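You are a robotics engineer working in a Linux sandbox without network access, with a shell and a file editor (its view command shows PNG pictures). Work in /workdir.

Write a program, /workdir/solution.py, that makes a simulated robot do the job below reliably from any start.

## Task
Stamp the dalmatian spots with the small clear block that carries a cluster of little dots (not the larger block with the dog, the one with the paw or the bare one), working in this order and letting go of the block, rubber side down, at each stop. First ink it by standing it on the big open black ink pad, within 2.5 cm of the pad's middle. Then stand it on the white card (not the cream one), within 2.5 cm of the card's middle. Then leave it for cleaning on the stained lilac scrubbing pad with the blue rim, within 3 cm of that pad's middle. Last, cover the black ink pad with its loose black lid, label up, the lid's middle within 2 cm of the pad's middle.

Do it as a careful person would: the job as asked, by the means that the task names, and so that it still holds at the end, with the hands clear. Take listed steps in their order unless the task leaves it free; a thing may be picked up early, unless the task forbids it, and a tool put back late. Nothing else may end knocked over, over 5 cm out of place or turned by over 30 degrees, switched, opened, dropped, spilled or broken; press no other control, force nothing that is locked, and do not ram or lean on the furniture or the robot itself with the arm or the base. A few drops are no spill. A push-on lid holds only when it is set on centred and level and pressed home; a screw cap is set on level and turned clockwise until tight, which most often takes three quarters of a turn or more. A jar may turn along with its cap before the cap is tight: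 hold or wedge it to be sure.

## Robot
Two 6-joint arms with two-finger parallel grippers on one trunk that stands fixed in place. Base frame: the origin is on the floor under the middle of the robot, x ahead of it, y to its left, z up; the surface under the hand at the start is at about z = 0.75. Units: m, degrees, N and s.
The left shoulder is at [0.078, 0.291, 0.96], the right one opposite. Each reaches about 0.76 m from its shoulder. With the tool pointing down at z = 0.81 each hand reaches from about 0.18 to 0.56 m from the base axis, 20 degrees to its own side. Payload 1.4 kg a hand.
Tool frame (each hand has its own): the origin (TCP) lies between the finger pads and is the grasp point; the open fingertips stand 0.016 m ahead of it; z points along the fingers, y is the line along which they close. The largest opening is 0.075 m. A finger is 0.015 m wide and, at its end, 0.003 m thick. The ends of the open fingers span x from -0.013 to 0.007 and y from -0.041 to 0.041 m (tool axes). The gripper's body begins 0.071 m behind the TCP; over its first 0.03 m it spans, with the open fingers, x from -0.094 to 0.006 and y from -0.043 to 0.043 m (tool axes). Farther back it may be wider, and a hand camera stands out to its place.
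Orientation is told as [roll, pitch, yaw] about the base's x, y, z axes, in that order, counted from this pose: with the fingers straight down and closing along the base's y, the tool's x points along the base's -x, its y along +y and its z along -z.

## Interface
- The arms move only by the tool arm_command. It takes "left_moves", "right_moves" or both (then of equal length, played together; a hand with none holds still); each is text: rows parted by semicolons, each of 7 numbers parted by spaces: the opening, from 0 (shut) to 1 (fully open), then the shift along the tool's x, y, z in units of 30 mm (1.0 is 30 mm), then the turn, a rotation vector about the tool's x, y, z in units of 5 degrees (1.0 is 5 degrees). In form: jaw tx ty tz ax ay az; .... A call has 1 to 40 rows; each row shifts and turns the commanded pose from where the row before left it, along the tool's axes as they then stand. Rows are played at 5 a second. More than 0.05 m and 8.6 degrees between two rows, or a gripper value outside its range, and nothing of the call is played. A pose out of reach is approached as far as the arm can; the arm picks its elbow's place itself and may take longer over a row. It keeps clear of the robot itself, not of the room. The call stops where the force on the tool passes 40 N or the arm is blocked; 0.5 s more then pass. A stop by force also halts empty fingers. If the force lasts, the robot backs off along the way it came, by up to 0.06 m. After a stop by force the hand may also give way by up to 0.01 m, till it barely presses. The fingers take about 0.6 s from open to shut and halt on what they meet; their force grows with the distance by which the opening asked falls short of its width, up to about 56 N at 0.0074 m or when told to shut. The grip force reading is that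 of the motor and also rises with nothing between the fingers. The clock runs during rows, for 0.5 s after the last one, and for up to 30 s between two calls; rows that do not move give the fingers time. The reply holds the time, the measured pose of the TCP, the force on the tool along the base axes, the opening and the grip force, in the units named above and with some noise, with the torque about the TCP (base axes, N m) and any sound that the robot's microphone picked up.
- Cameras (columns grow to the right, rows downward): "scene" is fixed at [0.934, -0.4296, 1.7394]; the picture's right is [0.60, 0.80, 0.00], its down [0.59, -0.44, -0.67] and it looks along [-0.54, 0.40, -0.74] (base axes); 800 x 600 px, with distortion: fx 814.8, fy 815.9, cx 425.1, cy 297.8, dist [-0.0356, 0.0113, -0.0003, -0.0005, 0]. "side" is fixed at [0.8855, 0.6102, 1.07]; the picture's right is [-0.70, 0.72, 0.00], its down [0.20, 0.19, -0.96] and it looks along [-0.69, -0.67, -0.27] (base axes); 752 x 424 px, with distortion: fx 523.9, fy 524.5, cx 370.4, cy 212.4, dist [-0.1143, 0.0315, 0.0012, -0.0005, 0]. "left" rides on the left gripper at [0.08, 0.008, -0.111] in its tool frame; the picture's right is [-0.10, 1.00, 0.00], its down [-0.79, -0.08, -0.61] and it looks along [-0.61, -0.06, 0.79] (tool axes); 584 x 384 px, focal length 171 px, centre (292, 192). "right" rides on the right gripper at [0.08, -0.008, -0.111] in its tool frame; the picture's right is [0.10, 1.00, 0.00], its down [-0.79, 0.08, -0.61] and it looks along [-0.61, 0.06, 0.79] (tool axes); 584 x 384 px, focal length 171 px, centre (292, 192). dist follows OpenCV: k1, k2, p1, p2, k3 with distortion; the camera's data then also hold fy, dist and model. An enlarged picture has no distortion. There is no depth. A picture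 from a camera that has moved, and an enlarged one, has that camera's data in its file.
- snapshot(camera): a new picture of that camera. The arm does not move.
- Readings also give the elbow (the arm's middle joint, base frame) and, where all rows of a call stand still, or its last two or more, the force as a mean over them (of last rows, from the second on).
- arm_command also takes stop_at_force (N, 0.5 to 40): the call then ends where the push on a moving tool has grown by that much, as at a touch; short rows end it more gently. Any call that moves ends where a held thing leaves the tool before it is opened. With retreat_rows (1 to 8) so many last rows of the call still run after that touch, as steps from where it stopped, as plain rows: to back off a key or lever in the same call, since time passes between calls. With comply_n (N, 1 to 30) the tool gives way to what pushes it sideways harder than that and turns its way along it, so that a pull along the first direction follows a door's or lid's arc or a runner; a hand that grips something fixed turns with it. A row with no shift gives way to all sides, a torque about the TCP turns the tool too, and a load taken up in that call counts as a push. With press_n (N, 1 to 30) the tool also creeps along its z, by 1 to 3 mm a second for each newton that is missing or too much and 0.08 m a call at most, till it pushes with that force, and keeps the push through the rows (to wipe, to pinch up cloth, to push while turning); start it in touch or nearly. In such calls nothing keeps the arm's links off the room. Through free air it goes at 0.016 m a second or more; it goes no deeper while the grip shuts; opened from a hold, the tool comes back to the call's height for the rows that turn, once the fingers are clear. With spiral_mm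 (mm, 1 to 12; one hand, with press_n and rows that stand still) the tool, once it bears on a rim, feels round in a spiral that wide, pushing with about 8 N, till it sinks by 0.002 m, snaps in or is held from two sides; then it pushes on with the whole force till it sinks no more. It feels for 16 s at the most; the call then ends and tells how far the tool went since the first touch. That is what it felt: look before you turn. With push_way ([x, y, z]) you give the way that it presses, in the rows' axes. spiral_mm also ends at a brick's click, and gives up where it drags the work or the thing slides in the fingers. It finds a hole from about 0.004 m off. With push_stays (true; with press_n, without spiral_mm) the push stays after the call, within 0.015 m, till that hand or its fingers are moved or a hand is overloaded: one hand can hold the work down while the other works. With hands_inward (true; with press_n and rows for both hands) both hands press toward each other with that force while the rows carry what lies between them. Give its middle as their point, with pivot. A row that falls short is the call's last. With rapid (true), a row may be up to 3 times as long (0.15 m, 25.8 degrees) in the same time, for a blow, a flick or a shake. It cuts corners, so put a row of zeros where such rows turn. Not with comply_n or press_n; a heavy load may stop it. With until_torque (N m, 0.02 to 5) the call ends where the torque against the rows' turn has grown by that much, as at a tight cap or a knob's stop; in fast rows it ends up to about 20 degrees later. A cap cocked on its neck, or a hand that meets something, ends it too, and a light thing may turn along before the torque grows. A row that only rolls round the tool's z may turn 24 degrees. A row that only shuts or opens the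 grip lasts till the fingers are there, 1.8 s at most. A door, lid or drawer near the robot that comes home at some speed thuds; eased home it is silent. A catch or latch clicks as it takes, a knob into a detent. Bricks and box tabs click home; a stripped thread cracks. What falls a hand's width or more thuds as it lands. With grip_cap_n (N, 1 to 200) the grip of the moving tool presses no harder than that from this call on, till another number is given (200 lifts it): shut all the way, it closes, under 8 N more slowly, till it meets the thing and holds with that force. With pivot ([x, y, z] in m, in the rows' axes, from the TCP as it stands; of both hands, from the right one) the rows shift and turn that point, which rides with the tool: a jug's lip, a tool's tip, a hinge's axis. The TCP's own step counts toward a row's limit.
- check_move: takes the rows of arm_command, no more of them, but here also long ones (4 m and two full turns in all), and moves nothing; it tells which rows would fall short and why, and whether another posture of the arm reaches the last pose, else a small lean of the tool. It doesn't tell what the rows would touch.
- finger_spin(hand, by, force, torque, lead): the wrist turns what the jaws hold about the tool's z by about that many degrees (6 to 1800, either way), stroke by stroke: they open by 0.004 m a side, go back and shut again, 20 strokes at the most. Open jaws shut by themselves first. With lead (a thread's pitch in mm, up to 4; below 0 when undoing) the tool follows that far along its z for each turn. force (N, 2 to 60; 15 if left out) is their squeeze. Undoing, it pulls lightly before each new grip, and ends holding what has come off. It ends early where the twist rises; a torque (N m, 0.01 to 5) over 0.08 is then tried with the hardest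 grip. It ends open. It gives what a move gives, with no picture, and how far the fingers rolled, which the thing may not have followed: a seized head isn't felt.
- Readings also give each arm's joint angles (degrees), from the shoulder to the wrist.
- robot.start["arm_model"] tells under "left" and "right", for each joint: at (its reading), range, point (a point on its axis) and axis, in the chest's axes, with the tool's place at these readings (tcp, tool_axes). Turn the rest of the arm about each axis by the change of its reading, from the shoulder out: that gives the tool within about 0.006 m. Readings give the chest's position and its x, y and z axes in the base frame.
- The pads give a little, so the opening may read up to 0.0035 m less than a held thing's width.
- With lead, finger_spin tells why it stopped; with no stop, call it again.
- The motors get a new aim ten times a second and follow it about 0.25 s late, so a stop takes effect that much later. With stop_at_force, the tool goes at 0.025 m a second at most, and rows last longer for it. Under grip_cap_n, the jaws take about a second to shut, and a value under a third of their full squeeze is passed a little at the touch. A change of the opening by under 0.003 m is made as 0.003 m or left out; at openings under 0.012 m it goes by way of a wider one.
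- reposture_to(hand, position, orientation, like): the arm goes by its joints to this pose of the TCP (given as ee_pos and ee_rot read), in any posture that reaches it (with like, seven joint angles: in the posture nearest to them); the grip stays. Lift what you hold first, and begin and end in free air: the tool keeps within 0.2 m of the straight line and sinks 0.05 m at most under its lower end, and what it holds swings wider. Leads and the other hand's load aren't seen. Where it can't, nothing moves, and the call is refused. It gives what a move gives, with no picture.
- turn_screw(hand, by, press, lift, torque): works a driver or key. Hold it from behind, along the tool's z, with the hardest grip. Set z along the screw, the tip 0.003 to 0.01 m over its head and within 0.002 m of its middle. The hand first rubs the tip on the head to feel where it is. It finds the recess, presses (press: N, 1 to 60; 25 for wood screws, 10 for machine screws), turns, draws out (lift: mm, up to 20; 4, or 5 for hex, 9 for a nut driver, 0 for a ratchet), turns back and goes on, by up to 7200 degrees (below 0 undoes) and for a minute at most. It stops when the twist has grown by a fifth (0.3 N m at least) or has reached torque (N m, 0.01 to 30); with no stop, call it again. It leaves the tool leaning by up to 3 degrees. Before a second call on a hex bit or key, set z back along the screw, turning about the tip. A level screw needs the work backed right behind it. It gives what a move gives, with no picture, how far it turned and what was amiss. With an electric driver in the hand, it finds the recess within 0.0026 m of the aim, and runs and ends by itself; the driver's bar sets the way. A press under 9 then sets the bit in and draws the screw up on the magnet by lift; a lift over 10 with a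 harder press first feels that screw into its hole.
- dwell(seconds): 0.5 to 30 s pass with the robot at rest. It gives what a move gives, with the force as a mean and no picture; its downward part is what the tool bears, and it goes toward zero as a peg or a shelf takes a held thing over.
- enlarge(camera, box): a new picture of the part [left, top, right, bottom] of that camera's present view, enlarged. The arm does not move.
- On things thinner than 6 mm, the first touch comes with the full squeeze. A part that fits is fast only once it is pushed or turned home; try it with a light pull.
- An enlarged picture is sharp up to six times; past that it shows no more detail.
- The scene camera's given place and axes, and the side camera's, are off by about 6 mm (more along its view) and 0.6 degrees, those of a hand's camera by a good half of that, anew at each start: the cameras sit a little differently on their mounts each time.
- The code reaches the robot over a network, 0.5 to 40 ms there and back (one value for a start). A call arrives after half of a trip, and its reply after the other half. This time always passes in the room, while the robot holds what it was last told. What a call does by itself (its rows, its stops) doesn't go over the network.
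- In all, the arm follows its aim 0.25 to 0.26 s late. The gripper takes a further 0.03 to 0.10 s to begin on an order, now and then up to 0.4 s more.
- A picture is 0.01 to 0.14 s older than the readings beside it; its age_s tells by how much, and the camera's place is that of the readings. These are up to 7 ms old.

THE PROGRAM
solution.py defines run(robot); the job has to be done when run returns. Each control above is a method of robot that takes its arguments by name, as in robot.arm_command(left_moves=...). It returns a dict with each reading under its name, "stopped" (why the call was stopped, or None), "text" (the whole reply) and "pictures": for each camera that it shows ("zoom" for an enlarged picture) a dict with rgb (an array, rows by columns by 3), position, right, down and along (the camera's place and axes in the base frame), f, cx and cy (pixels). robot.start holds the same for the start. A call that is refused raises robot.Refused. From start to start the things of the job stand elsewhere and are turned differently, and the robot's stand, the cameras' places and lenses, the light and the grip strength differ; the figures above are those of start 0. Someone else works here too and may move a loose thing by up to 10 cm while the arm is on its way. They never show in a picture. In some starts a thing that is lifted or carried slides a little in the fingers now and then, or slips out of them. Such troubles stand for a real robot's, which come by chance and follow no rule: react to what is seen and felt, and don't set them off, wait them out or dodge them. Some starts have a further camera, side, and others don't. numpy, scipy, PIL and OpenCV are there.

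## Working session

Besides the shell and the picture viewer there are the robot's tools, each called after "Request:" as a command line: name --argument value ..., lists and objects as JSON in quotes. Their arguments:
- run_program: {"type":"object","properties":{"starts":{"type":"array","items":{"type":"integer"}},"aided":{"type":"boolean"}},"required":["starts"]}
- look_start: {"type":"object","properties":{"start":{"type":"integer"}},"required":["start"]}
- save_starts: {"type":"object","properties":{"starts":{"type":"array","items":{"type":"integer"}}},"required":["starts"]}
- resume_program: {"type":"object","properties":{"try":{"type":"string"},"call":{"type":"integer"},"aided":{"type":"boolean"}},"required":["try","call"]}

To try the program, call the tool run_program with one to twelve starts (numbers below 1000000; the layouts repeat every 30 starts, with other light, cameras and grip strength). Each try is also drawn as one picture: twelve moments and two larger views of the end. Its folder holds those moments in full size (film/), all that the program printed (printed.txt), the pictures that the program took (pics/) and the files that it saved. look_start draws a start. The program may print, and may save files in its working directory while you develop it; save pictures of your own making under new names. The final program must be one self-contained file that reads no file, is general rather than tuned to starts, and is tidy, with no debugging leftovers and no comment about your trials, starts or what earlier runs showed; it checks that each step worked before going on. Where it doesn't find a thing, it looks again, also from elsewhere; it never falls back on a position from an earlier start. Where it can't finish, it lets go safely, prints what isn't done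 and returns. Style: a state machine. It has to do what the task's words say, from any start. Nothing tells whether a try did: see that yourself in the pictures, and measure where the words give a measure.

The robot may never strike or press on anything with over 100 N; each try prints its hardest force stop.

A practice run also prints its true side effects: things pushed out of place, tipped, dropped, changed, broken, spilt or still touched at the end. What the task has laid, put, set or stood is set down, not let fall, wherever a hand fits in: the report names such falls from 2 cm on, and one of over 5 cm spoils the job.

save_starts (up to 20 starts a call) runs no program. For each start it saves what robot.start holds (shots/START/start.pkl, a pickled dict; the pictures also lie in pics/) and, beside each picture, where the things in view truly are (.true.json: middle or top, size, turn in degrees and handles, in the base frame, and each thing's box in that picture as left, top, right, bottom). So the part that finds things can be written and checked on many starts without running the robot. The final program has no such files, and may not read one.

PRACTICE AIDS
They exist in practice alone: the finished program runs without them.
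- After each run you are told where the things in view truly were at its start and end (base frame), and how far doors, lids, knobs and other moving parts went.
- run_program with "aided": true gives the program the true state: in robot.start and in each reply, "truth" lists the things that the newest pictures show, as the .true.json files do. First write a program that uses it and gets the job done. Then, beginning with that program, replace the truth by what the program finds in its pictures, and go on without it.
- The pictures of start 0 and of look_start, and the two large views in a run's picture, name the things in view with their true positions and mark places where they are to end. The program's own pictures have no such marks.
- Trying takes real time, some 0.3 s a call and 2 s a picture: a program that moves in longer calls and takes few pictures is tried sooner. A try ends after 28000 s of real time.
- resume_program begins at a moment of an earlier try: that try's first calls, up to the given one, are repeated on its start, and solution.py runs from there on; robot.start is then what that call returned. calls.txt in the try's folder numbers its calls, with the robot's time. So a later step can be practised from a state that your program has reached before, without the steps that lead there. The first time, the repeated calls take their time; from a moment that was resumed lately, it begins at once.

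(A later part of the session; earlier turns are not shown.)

```bash
cd /workdir && mkdir -p dev view && python3 -c "
import pickle,json,glob,numpy as np
for i in range(40):
    s=pickle.load(open(f'shots/{i}/start.pkl','rb'))
    T={}
    for f in glob.glob(f'shots/{i}/pics/*.true.json'):
        for t in json.load(open(f))['things']: T[t['name']]=t
    print(i, list(s['pictures']), s['chest position'], s['left_ee_pos'], s['right_ee_pos'], s['pictures']['scene']['position'], s['pictures']['scene']['f'], s['pictures']['scene']['rgb'].shape)
    for n,t in sorted(T.items()): print('    ',n,t['centre'],t.get('size'),t.get('yaw'),t.get('foot_top_z'))
"
```

```text
0 ['scene', 'right', 'left', 'side'] [-0.0001, -0.0, 0.9599] [0.2951, 0.1554, 1.0228] [0.2671, -0.0541, 0.9506] [ 0.934  -0.4296  1.7394] 814.8 (600, 800, 3)
     black ink pad [0.394, -0.054, 0.757] [0.1, 0.069, 0.015] -55.0 [0.75, 0.765]
     black ink pad lid [0.25, -0.107, 0.755] [0.097, 0.066, 0.011] -90.0 [0.75, 0.761]
     small acrylic block [0.546, -0.013, 0.762] [0.042, 0.048, 0.017] 31.0 [0.753, 0.77]
     stamp scrubbing pad [0.285, 0.239, 0.757] [0.128, 0.104, 0.014] 89.0 [0.75, 0.764]
     white card scrap [0.583, 0.16, 0.75] None None None
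1 ['scene', 'right', 'left', 'side'] [-0.0001, -0.0001, 0.9601] [0.3143, 0.1155, 0.9535] [0.3587, -0.1621, 0.9497] [ 0.7732 -0.1056  1.585 ] 783.5 (600, 800, 3)
     black ink pad [0.402, 0.035, 0.757] [0.1, 0.069, 0.015] -25.0 [0.75, 0.765]
     black ink pad lid [0.33, -0.291, 0.755] [0.097, 0.066, 0.011] -90.0 [0.75, 0.761]
     bone stamp [0.64, -0.273, 0.756] [0.034, 0.018, 0.003] -90.0 [0.754, 0.757]
     bowl stamp [0.594, -0.315, 0.756] [0.033, 0.019, 0.003] -90.0 [0.754, 0.757]
     dog stamp [0.622, -0.002, 0.769] [0.049, 0.054, 0.003] -90.0 [0.767, 0.77]
     heart stamp [0.638, -0.355, 0.756] [0.024, 0.022, 0.003] -90.0 [0.754, 0.757]
     large acrylic block [0.623, -0.003, 0.758] [0.071, 0.081, 0.017] 90.0 [0.75, 0.767]
     mister pump head [0.6, -0.475, 0.861] None None None
     small acrylic block [0.505, -0.048, 0.762] [0.042, 0.048, 0.017] -75.0 [0.753, 0.77]
     stamp case [0.617, -0.315, 0.754] [0.15, 0.116, 0.009] -90.0 [0.75, 0.759]
     stamp case lid [0.619, -0.315, 0.766] None None None
     stamp cleaner mister [0.6, -0.475, 0.799] [0.033, 0.033, 0.099] -90.0 [0.75, 0.849]
     stamp scrubbing pad [0.352, 0.267, 0.757] [0.128, 0.104, 0.014] 10.0 [0.75, 0.764]
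     white card scrap [0.533, 0.11, 0.75] None None None
2 ['scene', 'right', 'left', 'side'] [-0.0001, 0.0001, 0.9599] [0.2596, 0.081, 1.0135] [0.3548, -0.1712, 0.9466] [0.8033 0.2578 1.5957] 668.7 (600, 800, 3)
     black ink pad [0.519, -0.019, 0.757] [0.1, 0.069, 0.015] 107.0 [0.75, 0.765]
     black ink pad lid [0.31, -0.191, 0.755] [0.097, 0.066, 0.011] -90.0 [0.75, 0.761]
     bowl stamp [0.694, -0.365, 0.756] [0.033, 0.019, 0.003] -90.0 [0.754, 0.757]
     dog stamp [0.722, -0.052, 0.769] [0.049, 0.054, 0.003] -90.0 [0.767, 0.77]
     large acrylic block [0.723, -0.053, 0.758] [0.071, 0.081, 0.017] 90.0 [0.75, 0.767]
     small acrylic block [0.669, -0.127, 0.762] [0.042, 0.048, 0.017] -93.0 [0.753, 0.77]
     stamp case lid [0.719, -0.365, 0.766] None None None
     stamp scrubbing pad [0.422, 0.226, 0.757] [0.128, 0.104, 0.014] -74.0 [0.75, 0.764]
     white card scrap [0.633, 0.06, 0.75] None None None
3 ['scene', 'right', 'left', 'side'] [-0.0002, -0.0, 0.9599] [0.3151, 0.1145, 0.9856] [0.3497, -0.183, 0.9643] [ 0.7986 -0.4468  1.3618] 650.1 (600, 800, 3)
     black ink pad [0.397, -0.011, 0.757] [0.1, 0.069, 0.015] 119.0 [0.75, 0.765]
     black ink pad lid [0.454, -0.223, 0.755] [0.097, 0.066, 0.011] -90.0 [0.75, 0.761]
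     dog stamp [0.672, -0.052, 0.769] [0.049, 0.054, 0.003] -90.0 [0.767, 0.77]
     large acrylic block [0.673, -0.053, 0.758] [0.071, 0.081, 0.017] 90.0 [0.75, 0.767]
     small acrylic block [0.502, -0.011, 0.762] [0.042, 0.048, 0.017] 168.0 [0.753, 0.77]
     stamp case [0.667, -0.365, 0.754] [0.15, 0.116, 0.009] -90.0 [0.75, 0.759]
     stamp case lid [0.669, -0.365, 0.766] None None None
     stamp scrubbing pad [0.317, 0.215, 0.757] [0.128, 0.104, 0.014] -152.0 [0.75, 0.764]
     white card scrap [0.583, 0.06, 0.75] None None None
4 ['scene', 'right', 'left', 'side'] [0.0, -0.0001, 0.96] [0.3208, 0.0877, 0.9608] [0.2871, -0.1681, 1.0235] [ 0.8258 -0.4312  1.4217] 657.7 (600, 800, 3)
     black ink pad [0.429, -0.143, 0.757] [0.1, 0.069, 0.015] 112.0 [0.75, 0.765]
     black ink pad lid [0.529, -0.227, 0.755] [0.097, 0.066, 0.011] -90.0 [0.75, 0.761]
     small acrylic block [0.62, -0.031, 0.762] [0.042, 0.048, 0.017] 79.0 [0.753, 0.77]
     stamp scrubbing pad [0.403, 0.19, 0.757] [0.128, 0.104, 0.014] -176.0 [0.75, 0.764]
     white card scrap [0.633, 0.11, 0.75] None None None
5 ['scene', 'right', 'left', 'side'] [0.0, 0.0, 0.96] [0.3209, 0.0994, 0.9242] [0.3084, -0.1264, 0.9759] [ 0.72   -0.5634  1.3064] 664.4 (600, 800, 3)
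     black ink pad [0.534, -0.177, 0.757] [0.1, 0.069, 0.015] 89.0 [0.75, 0.765]
     black ink pad lid [0.439, -0.109, 0.755] [0.097, 0.066, 0.011] -90.0 [0.75, 0.761]
     small acrylic block [0.576, -0.078, 0.762] [0.042, 0.048, 0.017] 47.0 [0.753, 0.77]
     stamp scrubbing pad [0.414, 0.229, 0.757] [0.128, 0.104, 0.014] -10.0 [0.75, 0.764]
     white card scrap [0.633, 0.06, 0.75] None None None
6 ['scene', 'right', 'left', 'side'] [0.0, -0.0002, 0.9601] [0.3611, 0.2219, 0.9233] [0.2636, -0.0661, 0.9967] [0.6267 0.4096 1.5962] 607.8 (600, 800, 3)
     black ink pad [0.407, -0.043, 0.757] [0.1, 0.069, 0.015] -73.0 [0.75, 0.765]
     black ink pad lid [0.275, -0.26, 0.755] [0.097, 0.066, 0.011] -90.0 [0.75, 0.761]
     dog stamp [0.672, 0.048, 0.769] [0.049, 0.054, 0.003] -90.0 [0.767, 0.77]
     large acrylic block [0.673, 0.047, 0.758] [0.071, 0.081, 0.017] 90.0 [0.75, 0.767]
     small acrylic block [0.497, 0.01, 0.762] [0.042, 0.048, 0.017] 5.0 [0.753, 0.77]
     stamp scrubbing pad [0.324, 0.265, 0.757] [0.128, 0.104, 0.014] -83.0 [0.75, 0.764]
     stamping platform [0.549, 0.59, 0.759] [0.15, 0.178, 0.017] -90.0 [0.75, 0.767]
     stamping platform lid [0.545, 0.59, 0.764] None None None
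     white card scrap [0.583, 0.16, 0.75] None None None
     woof word stamp [0.565, 0.585, 0.76] [0.038, 0.014, 0.003] 90.0 [0.758, 0.761]
7 ['scene', 'right', 'left', 'side'] [0.0001, 0.0001, 0.9601] [0.3093, 0.1214, 1.0016] [0.3207, -0.0908, 0.9248] [0.8746 0.2559 1.4919] 647.9 (600, 800, 3)
     black ink pad [0.521, -0.096, 0.757] [0.1, 0.069, 0.015] -51.0 [0.75, 0.765]
     black ink pad lid [0.293, -0.21, 0.755] [0.097, 0.066, 0.011] -90.0 [0.75, 0.761]
     bone stamp [0.69, -0.223, 0.756] [0.034, 0.018, 0.003] -90.0 [0.754, 0.757]
     bowl stamp [0.644, -0.265, 0.756] [0.033, 0.019, 0.003] -90.0 [0.754, 0.757]
     dog stamp [0.672, 0.048, 0.769] [0.049, 0.054, 0.003] -90.0 [0.767, 0.77]
     large acrylic block [0.673, 0.047, 0.758] [0.071, 0.081, 0.017] 90.0 [0.75, 0.767]
     small acrylic block [0.483, 0.007, 0.762] [0.042, 0.048, 0.017] -5.0 [0.753, 0.77]
     stamp case [0.667, -0.265, 0.754] [0.15, 0.116, 0.009] -90.0 [0.75, 0.759]
     stamp case lid [0.669, -0.265, 0.766] None None None
     stamp scrubbing pad [0.298, 0.266, 0.757] [0.128, 0.104, 0.014] 62.0 [0.75, 0.764]
     white card scrap [0.583, 0.16, 0.75] None None None
8 ['scene', 'right', 'left', 'side'] [0.0003, -0.0002, 0.9599] [0.2986, 0.1486, 1.0098] [0.3703, -0.1312, 0.924] [0.8799 0.2464 1.4103] 665.4 (600, 800, 3)
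     black ink pad [0.504, -0.112, 0.757] [0.1, 0.069, 0.015] -107.0 [0.75, 0.765]
     black ink pad lid [0.316, -0.129, 0.755] [0.097, 0.066, 0.011] -90.0 [0.75, 0.761]
     bone stamp [0.69, -0.273, 0.756] [0.034, 0.018, 0.003] -90.0 [0.754, 0.757]
     bowl stamp [0.644, -0.315, 0.756] [0.033, 0.019, 0.003] -90.0 [0.754, 0.757]
     dog stamp [0.672, -0.002, 0.769] [0.049, 0.054, 0.003] -90.0 [0.767, 0.77]
     heart stamp [0.688, -0.355, 0.756] [0.024, 0.022, 0.003] -90.0 [0.754, 0.757]
     large acrylic block [0.673, -0.003, 0.758] [0.071, 0.081, 0.017] 90.0 [0.75, 0.767]
     mister pump head [0.65, -0.475, 0.861] None None None
     small acrylic block [0.515, -0.013, 0.762] [0.042, 0.048, 0.017] -162.0 [0.753, 0.77]
     stamp case [0.667, -0.315, 0.754] [0.15, 0.116, 0.009] -90.0 [0.75, 0.759]
     stamp case lid [0.669, -0.315, 0.766] None None None
     stamp scrubbing pad [0.303, 0.177, 0.757] [0.128, 0.104, 0.014] -88.0 [0.75, 0.764]
     white card scrap [0.583, 0.11, 0.75] None None None
9 ['scene', 'right', 'left', 'side'] [-0.0, 0.0001, 0.9599] [0.3155, 0.1113, 0.9702] [0.289, -0.1627, 0.9889] [ 0.7339 -0.3466  1.5915] 713.4 (600, 800, 3)
     black ink pad [0.472, -0.057, 0.757] [0.1, 0.069, 0.015] 18.0 [0.75, 0.765]
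     black ink pad lid [0.32, -0.337, 0.755] [0.097, 0.066, 0.011] -90.0 [0.75, 0.761]
     dog stamp [0.672, -0.002, 0.769] [0.049, 0.054, 0.003] -90.0 [0.767, 0.77]
     large acrylic block [0.673, -0.003, 0.758] [0.071, 0.081, 0.017] 90.0 [0.75, 0.767]
     small acrylic block [0.585, -0.032, 0.762] [0.042, 0.048, 0.017] 175.0 [0.753, 0.77]
     stamp scrubbing pad [0.362, 0.214, 0.757] [0.128, 0.104, 0.014] -132.0 [0.75, 0.764]
     white card scrap [0.583, 0.11, 0.75] None None None
10 ['scene', 'right', 'left', 'side'] [-0.0001, 0.0, 0.96] [0.2828, 0.1777, 1.0196] [0.2668, -0.0563, 0.9851] [0.3607 0.7423 1.3551] 688.2 (600, 800, 3)
     black ink pad [0.366, -0.047, 0.757] [0.1, 0.069, 0.015] 177.0 [0.75, 0.765]
     black ink pad lid [0.323, -0.147, 0.755] [0.097, 0.066, 0.011] -90.0 [0.75, 0.761]
     dog stamp [0.622, 0.048, 0.769] [0.049, 0.054, 0.003] -90.0 [0.767, 0.77]
     large acrylic block [0.623, 0.047, 0.758] [0.071, 0.081, 0.017] 90.0 [0.75, 0.767]
     small acrylic block [0.478, 0.048, 0.762] [0.042, 0.048, 0.017] -113.0 [0.753, 0.77]
     stamp scrubbing pad [0.212, 0.315, 0.757] [0.128, 0.104, 0.014] 26.0 [0.75, 0.764]
     white card scrap [0.533, 0.16, 0.75] None None None
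11 ['scene', 'right', 'left', 'side'] [0.0001, -0.0, 0.96] [0.2992, 0.149, 1.0114] [0.2549, -0.0968, 1.0046] [0.8421 0.4822 1.3739] 719.0 (600, 800, 3)
     black ink pad [0.52, -0.11, 0.757] [0.1, 0.069, 0.015] -48.0 [0.75, 0.765]
     black ink pad lid [0.352, -0.272, 0.755] [0.097, 0.066, 0.011] -90.0 [0.75, 0.761]
     small acrylic block [0.543, -0.006, 0.762] [0.042, 0.048, 0.017] 157.0 [0.753, 0.77]
     stamp scrubbing pad [0.42, 0.276, 0.757] [0.128, 0.104, 0.014] 11.0 [0.75, 0.764]
     white card scrap [0.583, 0.161, 0.75] None None None
12 ['scene', 'right', 'left', 'side'] [0.0003, -0.0003, 0.9601] [0.3043, 0.1391, 1.0045] [0.3133, -0.1106, 0.9776] [ 1.0691 -0.27    1.3618] 755.2 (600, 800, 3)
     black ink pad [0.518, 0.06, 0.757] [0.1, 0.069, 0.015] -49.0 [0.75, 0.765]
     black ink pad lid [0.546, -0.291, 0.755] [0.097, 0.066, 0.011] -45.0 [0.75, 0.761]
     small acrylic block [0.571, 0.115, 0.762] [0.042, 0.048, 0.017] 136.0 [0.753, 0.77]
     stamp scrubbing pad [0.288, 0.079, 0.757] [0.128, 0.104, 0.014] 66.0 [0.75, 0.764]
     stamping platform [0.218, 0.487, 0.759] [0.15, 0.178, 0.017] -45.0 [0.75, 0.767]
     stamping platform lid [0.215, 0.484, 0.764] None None None
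     white card scrap [0.546, 0.208, 0.75] None None None
     woof word stamp [0.233, 0.495, 0.76] [0.038, 0.014, 0.003] 135.0 [0.758, 0.761]
13 ['scene', 'right', 'left', 'side'] [0.0, -0.0002, 0.9601] [0.3568, 0.1718, 0.9245] [0.3125, -0.1165, 0.9538] [ 0.1894 -0.7378  1.3458] 675.0 (600, 800, 3)
     black ink pad [0.468, -0.05, 0.757] [0.1, 0.069, 0.015] -93.0 [0.75, 0.765]
     black ink pad lid [0.227, -0.274, 0.755] [0.097, 0.066, 0.011] -90.0 [0.75, 0.761]
     bowl stamp [0.644, -0.315, 0.756] [0.033, 0.019, 0.003] -90.0 [0.754, 0.757]
     dog stamp [0.672, -0.002, 0.769] [0.049, 0.054, 0.003] -90.0 [0.767, 0.77]
     large acrylic block [0.673, -0.003, 0.758] [0.071, 0.081, 0.017] 90.0 [0.75, 0.767]
     small acrylic block [0.551, -0.052, 0.762] [0.042, 0.048, 0.017] 15.0 [0.753, 0.77]
     stamp case lid [0.669, -0.315, 0.766] None None None
     stamp scrubbing pad [0.347, 0.29, 0.757] [0.128, 0.104, 0.014] -165.0 [0.75, 0.764]
     stamping platform [0.549, 0.54, 0.759] [0.15, 0.178, 0.017] -90.0 [0.75, 0.767]
     stamping platform lid [0.545, 0.54, 0.764] None None None
     white card scrap [0.583, 0.11, 0.75] None None None
     woof word stamp [0.565, 0.535, 0.76] [0.038, 0.014, 0.003] 90.0 [0.758, 0.761]
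14 ['scene', 'right', 'left', 'side'] [-0.0001, -0.0, 0.9601] [0.3634, 0.1457, 0.9241] [0.3661, -0.199, 0.9534] [-0.2789 -0.7967  1.5733] 814.8 (600, 800, 3)
     black ink pad [0.4, -0.091, 0.757] [0.1, 0.069, 0.015] -40.0 [0.75, 0.765]
     black ink pad lid [0.322, -0.33, 0.755] [0.097, 0.066, 0.011] -90.0 [0.75, 0.761]
     bone stamp [0.64, -0.323, 0.756] [0.034, 0.018, 0.003] -90.0 [0.754, 0.757]
     bowl stamp [0.594, -0.365, 0.756] [0.033, 0.019, 0.003] -90.0 [0.754, 0.757]
     dog stamp [0.622, -0.051, 0.769] [0.049, 0.054, 0.003] -90.0 [0.767, 0.77]
     heart stamp [0.638, -0.405, 0.756] [0.024, 0.022, 0.003] -90.0 [0.754, 0.757]
     large acrylic block [0.623, -0.053, 0.758] [0.071, 0.081, 0.017] 90.0 [0.75, 0.767]
     mister pump head [0.6, -0.525, 0.861] None None None
     small acrylic block [0.527, -0.028, 0.762] [0.042, 0.048, 0.017] 50.0 [0.753, 0.77]
     stamp case [0.617, -0.365, 0.754] [0.15, 0.116, 0.009] -90.0 [0.75, 0.759]
     stamp case lid [0.619, -0.365, 0.766] None None None
     stamp scrubbing pad [0.367, 0.219, 0.757] [0.128, 0.104, 0.014] -166.0 [0.75, 0.764]
     stamping platform [0.499, 0.49, 0.759] [0.15, 0.178, 0.017] -90.0 [0.75, 0.767]
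     stamping platform lid [0.495, 0.49, 0.764] None None None
     white card scrap [0.533, 0.061, 0.75] None None None
     woof word stamp [0.515, 0.485, 0.76] [0.038, 0.014, 0.003] 90.0 [0.758, 0.761]
15 ['scene', 'right', 'left', 'side'] [-0.0001, -0.0, 0.96] [0.3156, 0.1108, 0.9492] [0.2509, -0.1081, 1.0168] [ 0.9671 -0.459   1.7743] 814.8 (600, 800, 3)
     black ink pad [0.488, -0.18, 0.757] [0.1, 0.069, 0.015] 105.0 [0.75, 0.765]
     black ink pad lid [0.334, -0.222, 0.755] [0.097, 0.066, 0.011] -90.0 [0.75, 0.761]
     small acrylic block [0.609, -0.075, 0.762] [0.042, 0.048, 0.017] -65.0 [0.753, 0.77]
     stamp scrubbing pad [0.372, 0.202, 0.757] [0.128, 0.104, 0.014] 169.0 [0.75, 0.764]
     white card scrap [0.633, 0.111, 0.75] None None None
16 ['scene', 'right', 'left', 'side'] [0.0001, 0.0, 0.9603] [0.2577, 0.0855, 1.0001] [0.3413, -0.1966, 0.9233] [0.7846 0.3942 1.5069] 717.7 (600, 800, 3)
     black ink pad [0.459, -0.001, 0.757] [0.1, 0.069, 0.015] -53.0 [0.75, 0.765]
     black ink pad lid [0.466, -0.285, 0.755] [0.097, 0.066, 0.011] -90.0 [0.75, 0.761]
     bowl stamp [0.694, -0.365, 0.756] [0.033, 0.019, 0.003] -90.0 [0.754, 0.757]
     dog stamp [0.722, -0.052, 0.769] [0.049, 0.054, 0.003] -90.0 [0.767, 0.77]
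     large acrylic block [0.723, -0.053, 0.758] [0.071, 0.081, 0.017] 90.0 [0.75, 0.767]
     small acrylic block [0.543, -0.123, 0.762] [0.042, 0.048, 0.017] -162.0 [0.753, 0.77]
     stamp case [0.717, -0.365, 0.754] [0.15, 0.116, 0.009] -90.0 [0.75, 0.759]
     stamp case lid [0.719, -0.365, 0.766] None None None
     stamp scrubbing pad [0.377, 0.248, 0.757] [0.128, 0.104, 0.014] 60.0 [0.75, 0.764]
     white card scrap [0.633, 0.06, 0.75] None None None
17 ['scene', 'right', 'left', 'side'] [0.0001, -0.0, 0.96] [0.368, 0.146, 0.9244] [0.2998, -0.1455, 0.9964] [ 0.8329 -0.4188  1.3447] 725.7 (600, 800, 3)
     black ink pad [0.477, 0.001, 0.757] [0.1, 0.069, 0.015] -41.0 [0.75, 0.765]
     black ink pad lid [0.368, -0.178, 0.755] [0.097, 0.066, 0.011] -90.0 [0.75, 0.761]
     dog stamp [0.672, -0.052, 0.769] [0.049, 0.054, 0.003] -90.0 [0.767, 0.77]
< truncated lines 173-247 >
... scrubbing pad [0.396, 0.201, 0.757] [0.128, 0.104, 0.014] -85.0 [0.75, 0.764]
     stamping platform [0.549, 0.54, 0.759] [0.15, 0.178, 0.017] -90.0 [0.75, 0.767]
     stamping platform lid [0.545, 0.54, 0.764] None None None
     white card scrap [0.583, 0.11, 0.75] None None None
     woof word stamp [0.565, 0.535, 0.76] [0.038, 0.014, 0.003] 90.0 [0.758, 0.761]
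24 ['scene', 'right', 'left', 'side'] [-0.0, -0.0001, 0.96] [0.3343, 0.2118, 0.9736] [0.2883, -0.4181, 0.9531] [ 0.6771 -0.5715  1.4638] 814.8 (600, 800, 3)
     black ink pad [0.412, 0.084, 0.757] [0.1, 0.069, 0.015] 17.0 [0.75, 0.765]
     black ink pad lid [0.35, -0.151, 0.755] [0.097, 0.066, 0.011] -90.0 [0.75, 0.761]
     dog stamp [0.622, 0.048, 0.769] [0.049, 0.054, 0.003] -90.0 [0.767, 0.77]
     heat tool [0.522, -0.55, 0.775] [0.067, 0.228, 0.054] -90.0 [0.748, 0.803]
     heat tool switch [0.533, -0.551, 0.806] None None None
     large acrylic block [0.623, 0.047, 0.758] [0.071, 0.081, 0.017] 90.0 [0.75, 0.767]
     mister pump head [0.6, -0.425, 0.861] None None None
     small acrylic block [0.516, 0.0, 0.762] [0.042, 0.048, 0.017] -156.0 [0.753, 0.77]
     sponge [0.48, -0.645, 0.766] None None None
     stamp case [0.617, -0.265, 0.754] [0.15, 0.116, 0.009] -90.0 [0.75, 0.759]
     stamp case lid [0.619, -0.265, 0.766] None None None
     stamp cleaner mister [0.6, -0.425, 0.799] [0.033, 0.033, 0.099] -90.0 [0.75, 0.849]
     stamp scrubbing pad [0.304, 0.34, 0.757] [0.128, 0.104, 0.014] -92.0 [0.75, 0.764]
     white card scrap [0.533, 0.16, 0.75] None None None
25 ['scene', 'right', 'left', 'side'] [-0.0001, -0.0, 0.96] [0.3079, 0.1304, 1.0112] [0.3102, -0.12, 0.9762] [ 0.8315 -0.1795  1.575 ] 800.8 (600, 800, 3)
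     black ink pad [0.492, -0.106, 0.757] [0.1, 0.069, 0.015] 94.0 [0.75, 0.765]
     black ink pad lid [0.45, -0.276, 0.755] [0.097, 0.066, 0.011] -90.0 [0.75, 0.761]
     small acrylic block [0.62, -0.008, 0.762] [0.042, 0.048, 0.017] -12.0 [0.753, 0.77]
     stamp scrubbing pad [0.374, 0.266, 0.757] [0.128, 0.104, 0.014] -107.0 [0.75, 0.764]
     white card scrap [0.633, 0.11, 0.75] None None None
26 ['scene', 'right', 'left', 'side'] [0.0001, 0.0001, 0.9599] [0.2989, 0.1509, 0.9666] [0.311, -0.1182, 0.9724] [0.9372 0.5407 1.7884] 814.8 (600, 800, 3)
     black ink pad [0.554, -0.07, 0.757] [0.1, 0.069, 0.015] 12.0 [0.75, 0.765]
     black ink pad lid [0.232, -0.154, 0.755] [0.097, 0.066, 0.011] -90.0 [0.75, 0.761]
     bone stamp [0.69, -0.223, 0.756] [0.034, 0.018, 0.003] -90.0 [0.754, 0.757]
     bowl stamp [0.644, -0.265, 0.756] [0.033, 0.019, 0.003] -90.0 [0.754, 0.757]
     dog stamp [0.672, 0.048, 0.769] [0.049, 0.054, 0.003] -90.0 [0.767, 0.77]
     large acrylic block [0.673, 0.047, 0.758] [0.071, 0.081, 0.017] 90.0 [0.75, 0.767]
     small acrylic block [0.495, 0.048, 0.762] [0.042, 0.048, 0.017] -134.0 [0.753, 0.77]
     stamp case [0.667, -0.265, 0.754] [0.15, 0.116, 0.009] -90.0 [0.75, 0.759]
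     stamp case lid [0.669, -0.265, 0.766] None None None
     stamp scrubbing pad [0.419, 0.234, 0.757] [0.128, 0.104, 0.014] 98.0 [0.75, 0.764]
     white card scrap [0.583, 0.16, 0.75] None None None
27 ['scene', 'right', 'left', 'side'] [-0.0001, 0.0, 0.9599] [0.3523, 0.1802, 0.924] [0.2666, -0.0617, 0.9904] [ 0.8448 -0.8217  1.5996] 814.8 (600, 800, 3)
     black ink pad [0.412, 0.102, 0.757] [0.1, 0.069, 0.015] 2.0 [0.75, 0.765]
     black ink pad lid [0.307, -0.239, 0.755] [0.097, 0.066, 0.011] -90.0 [0.75, 0.761]
     dog stamp [0.672, 0.048, 0.769] [0.049, 0.054, 0.003] -90.0 [0.767, 0.77]
     large acrylic block [0.673, 0.047, 0.758] [0.071, 0.081, 0.017] 90.0 [0.75, 0.767]
     small acrylic block [0.569, -0.011, 0.762] [0.042, 0.048, 0.017] 38.0 [0.753, 0.77]
     stamp scrubbing pad [0.309, 0.286, 0.757] [0.128, 0.104, 0.014] -155.0 [0.75, 0.764]
     white card scrap [0.583, 0.16, 0.75] None None None
28 ['scene', 'right', 'left', 'side'] [0.0002, -0.0001, 0.9601] [0.3714, 0.1353, 0.9247] [0.2971, -0.1509, 0.9888] [ 0.8222 -0.1677  1.5234] 814.8 (600, 800, 3)
     black ink pad [0.449, -0.054, 0.757] [0.1, 0.069, 0.015] 46.0 [0.75, 0.765]
     black ink pad lid [0.468, -0.192, 0.755] [0.097, 0.066, 0.011] -90.0 [0.75, 0.761]
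     dog stamp [0.722, -0.002, 0.769] [0.049, 0.054, 0.003] -90.0 [0.767, 0.77]
     large acrylic block [0.723, -0.003, 0.758] [0.071, 0.081, 0.017] 90.0 [0.75, 0.767]
     small acrylic block [0.57, -0.068, 0.762] [0.042, 0.048, 0.017] 24.0 [0.753, 0.77]
     stamp scrubbing pad [0.411, 0.251, 0.757] [0.128, 0.104, 0.014] -20.0 [0.75, 0.764]
     white card scrap [0.633, 0.11, 0.75] None None None
29 ['scene', 'right', 'left', 'side'] [-0.0, -0.0, 0.9601] [0.2615, 0.075, 0.9758] [0.3615, -0.2691, 0.9708] [ 0.7524 -0.3738  1.5531] 683.8 (600, 800, 3)
     black ink pad [0.303, -0.014, 0.757] [0.1, 0.069, 0.015] 27.0 [0.75, 0.765]
     black ink pad lid [0.324, -0.373, 0.755] [0.097, 0.066, 0.011] -90.0 [0.75, 0.761]
     bone stamp [0.64, -0.323, 0.756] [0.034, 0.018, 0.003] -90.0 [0.754, 0.757]
     bowl stamp [0.594, -0.365, 0.756] [0.033, 0.019, 0.003] -90.0 [0.754, 0.757]
     dog stamp [0.622, -0.052, 0.769] [0.049, 0.054, 0.003] -90.0 [0.767, 0.77]
     heart stamp [0.638, -0.405, 0.756] [0.024, 0.022, 0.003] -90.0 [0.754, 0.757]
     heat tool switch [0.533, -0.651, 0.806] None None None
     large acrylic block [0.623, -0.053, 0.758] [0.071, 0.081, 0.017] 90.0 [0.75, 0.767]
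     mister pump head [0.6, -0.525, 0.861] None None None
     small acrylic block [0.487, -0.135, 0.762] [0.042, 0.048, 0.017] -25.0 [0.753, 0.77]
     stamp case [0.617, -0.365, 0.754] [0.15, 0.116, 0.009] -90.0 [0.75, 0.759]
     stamp case lid [0.619, -0.365, 0.766] None None None
     stamp cleaner mister [0.6, -0.525, 0.799] [0.033, 0.033, 0.099] -90.0 [0.75, 0.849]
     stamp scrubbing pad [0.253, 0.178, 0.757] [0.128, 0.104, 0.014] 157.0 [0.75, 0.764]
     white card scrap [0.533, 0.06, 0.75] None None None
30 ['scene', 'right', 'left', 'side'] [-0.0002, -0.0, 0.96] [0.2862, 0.1751, 0.9949] [0.2544, -0.0981, 1.0119] [0.8698 0.3386 1.4187] 643.8 (600, 800, 3)
     black ink pad [0.394, -0.054, 0.757] [0.1, 0.069, 0.015] -55.0 [0.75, 0.765]
     black ink pad lid [0.25, -0.107, 0.755] [0.097, 0.066, 0.011] -90.0 [0.75, 0.761]
     small acrylic block [0.546, -0.013, 0.762] [0.042, 0.048, 0.017] 31.0 [0.753, 0.77]
     stamp scrubbing pad [0.285, 0.239, 0.757] [0.128, 0.104, 0.014] 89.0 [0.75, 0.764]
     white card scrap [0.583, 0.161, 0.75] None None None
31 ['scene', 'right', 'left', 'side'] [-0.0, -0.0, 0.96] [0.3436, 0.1929, 0.924] [0.3332, -0.5137, 0.9513] [0.7592 0.3105 1.5589] 683.0 (600, 800, 3)
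     black ink pad [0.402, 0.035, 0.757] [0.1, 0.069, 0.015] -25.0 [0.75, 0.765]
     black ink pad lid [0.33, -0.291, 0.755] [0.097, 0.066, 0.011] -90.0 [0.75, 0.761]
     bowl stamp [0.594, -0.315, 0.756] [0.033, 0.019, 0.003] -90.0 [0.754, 0.757]
     dog stamp [0.622, -0.002, 0.769] [0.049, 0.054, 0.003] -90.0 [0.767, 0.77]
     heart stamp [0.638, -0.355, 0.756] [0.024, 0.022, 0.003] -90.0 [0.754, 0.757]
     heat tool [0.522, -0.6, 0.775] [0.067, 0.228, 0.054] -90.0 [0.748, 0.803]
     heat tool switch [0.533, -0.601, 0.806] None None None
     large acrylic block [0.623, -0.003, 0.758] [0.071, 0.081, 0.017] 90.0 [0.75, 0.767]
     mister pump head [0.6, -0.475, 0.861] None None None
     small acrylic block [0.505, -0.048, 0.762] [0.042, 0.048, 0.017] -75.0 [0.753, 0.77]
     sponge [0.48, -0.695, 0.766] None None None
     stamp case [0.617, -0.315, 0.754] [0.15, 0.116, 0.009] -90.0 [0.75, 0.759]
     stamp case lid [0.619, -0.315, 0.766] None None None
     stamp cleaner mister [0.6, -0.475, 0.799] [0.033, 0.033, 0.099] -90.0 [0.75, 0.849]
     stamp scrubbing pad [0.352, 0.267, 0.757] [0.128, 0.104, 0.014] 10.0 [0.75, 0.764]
     white card scrap [0.533, 0.11, 0.75] None None None
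32 ['scene', 'right', 'left', 'side'] [-0.0001, -0.0001, 0.9599] [0.2593, 0.0847, 1.0] [0.2576, -0.4652, 1.0059] [ 0.5515 -0.7969  1.3411] 814.8 (600, 800, 3)
     black ink pad [0.519, -0.019, 0.757] [0.1, 0.069, 0.015] 107.0 [0.75, 0.765]
     black ink pad lid [0.31, -0.191, 0.755] [0.097, 0.066, 0.011] -90.0 [0.75, 0.761]
     small acrylic block [0.669, -0.127, 0.762] [0.042, 0.048, 0.017] -93.0 [0.753, 0.77]
     stamp scrubbing pad [0.422, 0.226, 0.757] [0.128, 0.104, 0.014] -74.0 [0.75, 0.764]
     white card scrap [0.633, 0.061, 0.75] None None None
33 ['scene', 'right', 'left', 'side'] [0.0, 0.0, 0.9599] [0.4043, 0.219, 0.9245] [0.3605, -0.1605, 0.9241] [ 0.6997 -0.3808  1.4957] 597.4 (600, 800, 3)
     black ink pad [0.397, -0.011, 0.757] [0.1, 0.069, 0.015] 119.0 [0.75, 0.765]
     black ink pad lid [0.454, -0.223, 0.755] [0.097, 0.066, 0.011] -90.0 [0.75, 0.761]
     bone stamp [0.69, -0.323, 0.756] [0.034, 0.018, 0.003] -90.0 [0.754, 0.757]
     bowl stamp [0.644, -0.365, 0.756] [0.033, 0.019, 0.003] -90.0 [0.754, 0.757]
     dog stamp [0.672, -0.052, 0.769] [0.049, 0.054, 0.003] -90.0 [0.767, 0.77]
     heart stamp [0.688, -0.405, 0.756] [0.024, 0.022, 0.003] -90.0 [0.754, 0.757]
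     kraft card offcut [0.725, 0.41, 0.75] None None None
     large acrylic block [0.673, -0.053, 0.758] [0.071, 0.081, 0.017] 90.0 [0.75, 0.767]
     small acrylic block [0.502, -0.011, 0.762] [0.042, 0.048, 0.017] 168.0 [0.753, 0.77]
     stamp case [0.667, -0.365, 0.754] [0.15, 0.116, 0.009] -90.0 [0.75, 0.759]
     stamp case lid [0.669, -0.365, 0.766] None None None
     stamp scrubbing pad [0.317, 0.215, 0.757] [0.128, 0.104, 0.014] -152.0 [0.75, 0.764]
     stamping platform [0.549, 0.49, 0.759] [0.15, 0.178, 0.017] -90.0 [0.75, 0.767]
     stamping platform lid [0.545, 0.49, 0.764] None None None
     white card scrap [0.583, 0.06, 0.75] None None None
     woof word stamp [0.565, 0.485, 0.76] [0.038, 0.014, 0.003] 90.0 [0.758, 0.761]
34 ['scene', 'right', 'left', 'side'] [0.0001, -0.0, 0.96] [0.3206, 0.088, 0.9247] [0.3844, -0.2073, 0.9235] [0.907  0.0121 1.5086] 717.4 (600, 800, 3)
     black ink pad [0.429, -0.143, 0.757] [0.1, 0.069, 0.015] 112.0 [0.75, 0.765]
     black ink pad lid [0.529, -0.227, 0.755] [0.097, 0.066, 0.011] -90.0 [0.75, 0.761]
     bone stamp [0.74, -0.273, 0.756] [0.034, 0.018, 0.003] -90.0 [0.754, 0.757]
     bowl stamp [0.694, -0.315, 0.756] [0.033, 0.019, 0.003] -90.0 [0.754, 0.757]
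     dog stamp [0.722, -0.002, 0.769] [0.049, 0.054, 0.003] -90.0 [0.767, 0.77]
     heart stamp [0.738, -0.355, 0.756] [0.024, 0.022, 0.003] -90.0 [0.754, 0.757]
     large acrylic block [0.723, -0.003, 0.758] [0.071, 0.081, 0.017] 90.0 [0.75, 0.767]
     mister pump head [0.7, -0.475, 0.861] None None None
     small acrylic block [0.62, -0.031, 0.762] [0.042, 0.048, 0.017] 79.0 [0.753, 0.77]
     stamp case [0.717, -0.315, 0.754] [0.15, 0.116, 0.009] -90.0 [0.75, 0.759]
     stamp case lid [0.719, -0.315, 0.766] None None None
     stamp cleaner mister [0.7, -0.475, 0.799] [0.033, 0.033, 0.099] -90.0 [0.75, 0.849]
     stamp scrubbing pad [0.403, 0.19, 0.757] [0.128, 0.104, 0.014] -176.0 [0.75, 0.764]
     white card scrap [0.633, 0.11, 0.75] None None None
35 ['scene', 'right', 'left', 'side'] [0.0, 0.0001, 0.96] [0.3066, 0.134, 1.0068] [0.304, -0.1369, 0.9866] [0.871  0.1679 1.5193] 726.7 (600, 800, 3)
     black ink pad [0.534, -0.177, 0.757] [0.1, 0.069, 0.015] 89.0 [0.75, 0.765]
     black ink pad lid [0.439, -0.109, 0.755] [0.097, 0.066, 0.011] -90.0 [0.75, 0.761]
     small acrylic block [0.576, -0.078, 0.762] [0.042, 0.048, 0.017] 47.0 [0.753, 0.77]
     stamp scrubbing pad [0.414, 0.229, 0.757] [0.128, 0.104, 0.014] -10.0 [0.75, 0.764]
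     white card scrap [0.633, 0.06, 0.75] None None None
36 ['scene', 'right', 'left', 'side'] [-0.0001, -0.0001, 0.9599] [0.3391, 0.2038, 0.9237] [0.3055, -0.1329, 1.007] [ 0.804  -0.3725  1.488 ] 794.2 (600, 800, 3)
     black ink pad [0.407, -0.043, 0.757] [0.1, 0.069, 0.015] -73.0 [0.75, 0.765]
     black ink pad lid [0.275, -0.26, 0.755] [0.097, 0.066, 0.011] -90.0 [0.75, 0.761]
     bowl stamp [0.644, -0.265, 0.756] [0.033, 0.019, 0.003] -90.0 [0.754, 0.757]
     dog stamp [0.672, 0.048, 0.769] [0.049, 0.054, 0.003] -90.0 [0.767, 0.77]
     large acrylic block [0.673, 0.047, 0.758] [0.071, 0.081, 0.017] 90.0 [0.75, 0.767]
     small acrylic block [0.497, 0.01, 0.762] [0.042, 0.048, 0.017] 5.0 [0.753, 0.77]
     stamp scrubbing pad [0.324, 0.265, 0.757] [0.128, 0.104, 0.014] -83.0 [0.75, 0.764]
     white card scrap [0.583, 0.16, 0.75] None None None
37 ['scene', 'right', 'left', 'side'] [0.0002, 0.0001, 0.96] [0.3504, 0.1796, 0.9475] [0.3194, -0.0938, 0.9243] [0.867  0.4154 1.4145] 675.0 (600, 800, 3)
     black ink pad [0.521, -0.096, 0.757] [0.1, 0.069, 0.015] -51.0 [0.75, 0.765]
     black ink pad lid [0.293, -0.21, 0.755] [0.097, 0.066, 0.011] -90.0 [0.75, 0.761]
     bone stamp [0.69, -0.223, 0.756] [0.034, 0.018, 0.003] -90.0 [0.754, 0.757]
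     bowl stamp [0.644, -0.265, 0.756] [0.033, 0.019, 0.003] -90.0 [0.754, 0.757]
     dog stamp [0.672, 0.049, 0.769] [0.049, 0.054, 0.003] -90.0 [0.767, 0.77]
     large acrylic block [0.673, 0.047, 0.758] [0.071, 0.081, 0.017] 90.0 [0.75, 0.767]
     small acrylic block [0.483, 0.007, 0.762] [0.042, 0.048, 0.017] -5.0 [0.753, 0.77]
     stamp case [0.667, -0.265, 0.754] [0.15, 0.116, 0.009] -90.0 [0.75, 0.759]
     stamp case lid [0.669, -0.265, 0.766] None None None
     stamp scrubbing pad [0.298, 0.266, 0.757] [0.128, 0.104, 0.014] 62.0 [0.75, 0.764]
     white card scrap [0.583, 0.161, 0.75] None None None
38 ['scene', 'right', 'left', 'side'] [0.0, -0.0001, 0.9599] [0.3737, 0.1243, 0.9245] [0.2568, -0.0874, 0.9921] [ 0.6541 -0.4518  1.4239] 668.8 (600, 800, 3)
     black ink pad [0.504, -0.112, 0.757] [0.1, 0.069, 0.015] -107.0 [0.75, 0.765]
     black ink pad lid [0.316, -0.129, 0.755] [0.097, 0.066, 0.011] -90.0 [0.75, 0.761]
     dog stamp [0.672, -0.002, 0.769] [0.049, 0.054, 0.003] -90.0 [0.767, 0.77]
     large acrylic block [0.673, -0.003, 0.758] [0.071, 0.081, 0.017] 90.0 [0.75, 0.767]
     small acrylic block [0.515, -0.013, 0.762] [0.042, 0.048, 0.017] -162.0 [0.753, 0.77]
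     stamp scrubbing pad [0.303, 0.177, 0.757] [0.128, 0.104, 0.014] -88.0 [0.75, 0.764]
     white card scrap [0.583, 0.11, 0.75] None None None
39 ['scene', 'right', 'left', 'side'] [0.0001, 0.0002, 0.96] [0.2574, 0.0937, 1.0066] [0.3062, -0.1299, 0.9636] [ 0.6691 -0.6309  1.42  ] 686.3 (600, 800, 3)
     black ink pad [0.472, -0.057, 0.757] [0.1, 0.069, 0.015] 18.0 [0.75, 0.765]
     black ink pad lid [0.32, -0.337, 0.755] [0.097, 0.066, 0.011] -90.0 [0.75, 0.761]
     dog stamp [0.672, -0.002, 0.769] [0.049, 0.054, 0.003] -90.0 [0.767, 0.77]
     large acrylic block [0.673, -0.003, 0.758] [0.071, 0.081, 0.017] 90.0 [0.75, 0.767]
     small acrylic block [0.585, -0.032, 0.762] [0.042, 0.048, 0.017] 175.0 [0.753, 0.77]
     stamp scrubbing pad [0.362, 0.214, 0.757] [0.128, 0.104, 0.014] -132.0 [0.75, 0.764]
     white card scrap [0.583, 0.11, 0.75] None None None
```

```bash
cd /workdir && cat > dev/common.py <<'E'
import pickle,json,glob,numpy as np,cv2
def load(i):
    s=pickle.load(open(f'/workdir/shots/{i}/start.pkl','rb'))
    T={}
    for f in glob.glob(f'/workdir/shots/{i}/pics/*.true.json'):
        for t in json.load(open(f))['things']: T[t['name']]=t
    return s,T
def save(name,rgb): cv2.imwrite('/workdir/view/'+name,np.ascontiguousarray(rgb[...,::-1]) if rgb.ndim==3 else rgb)
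def montage(ims,cols):
    h=max(i.shape[0] for i in ims); w=max(i.shape[1] for i in ims)
    rows=(len(ims)+cols-1)//cols
    M=np.zeros((rows*h,cols*w,3),np.uint8)
    for k,i in enumerate(ims):
        if i.ndim==2: i=np.dstack([i]*3)
        M[k//cols*h:k//cols*h+i.shape[0],k%cols*w:k%cols*w+i.shape[1]]=i
    return M
E
python3 -c "
import sys; sys.path.insert(0,'dev')
from common import *
for j,ids in enumerate([(1,2,3,10),(12,13,14,17)]):
    save(f'm{j}.png',montage([load(i)[0]['pictures']['scene']['rgb'] for i in ids],2))
"
```

```text
(no output)
```

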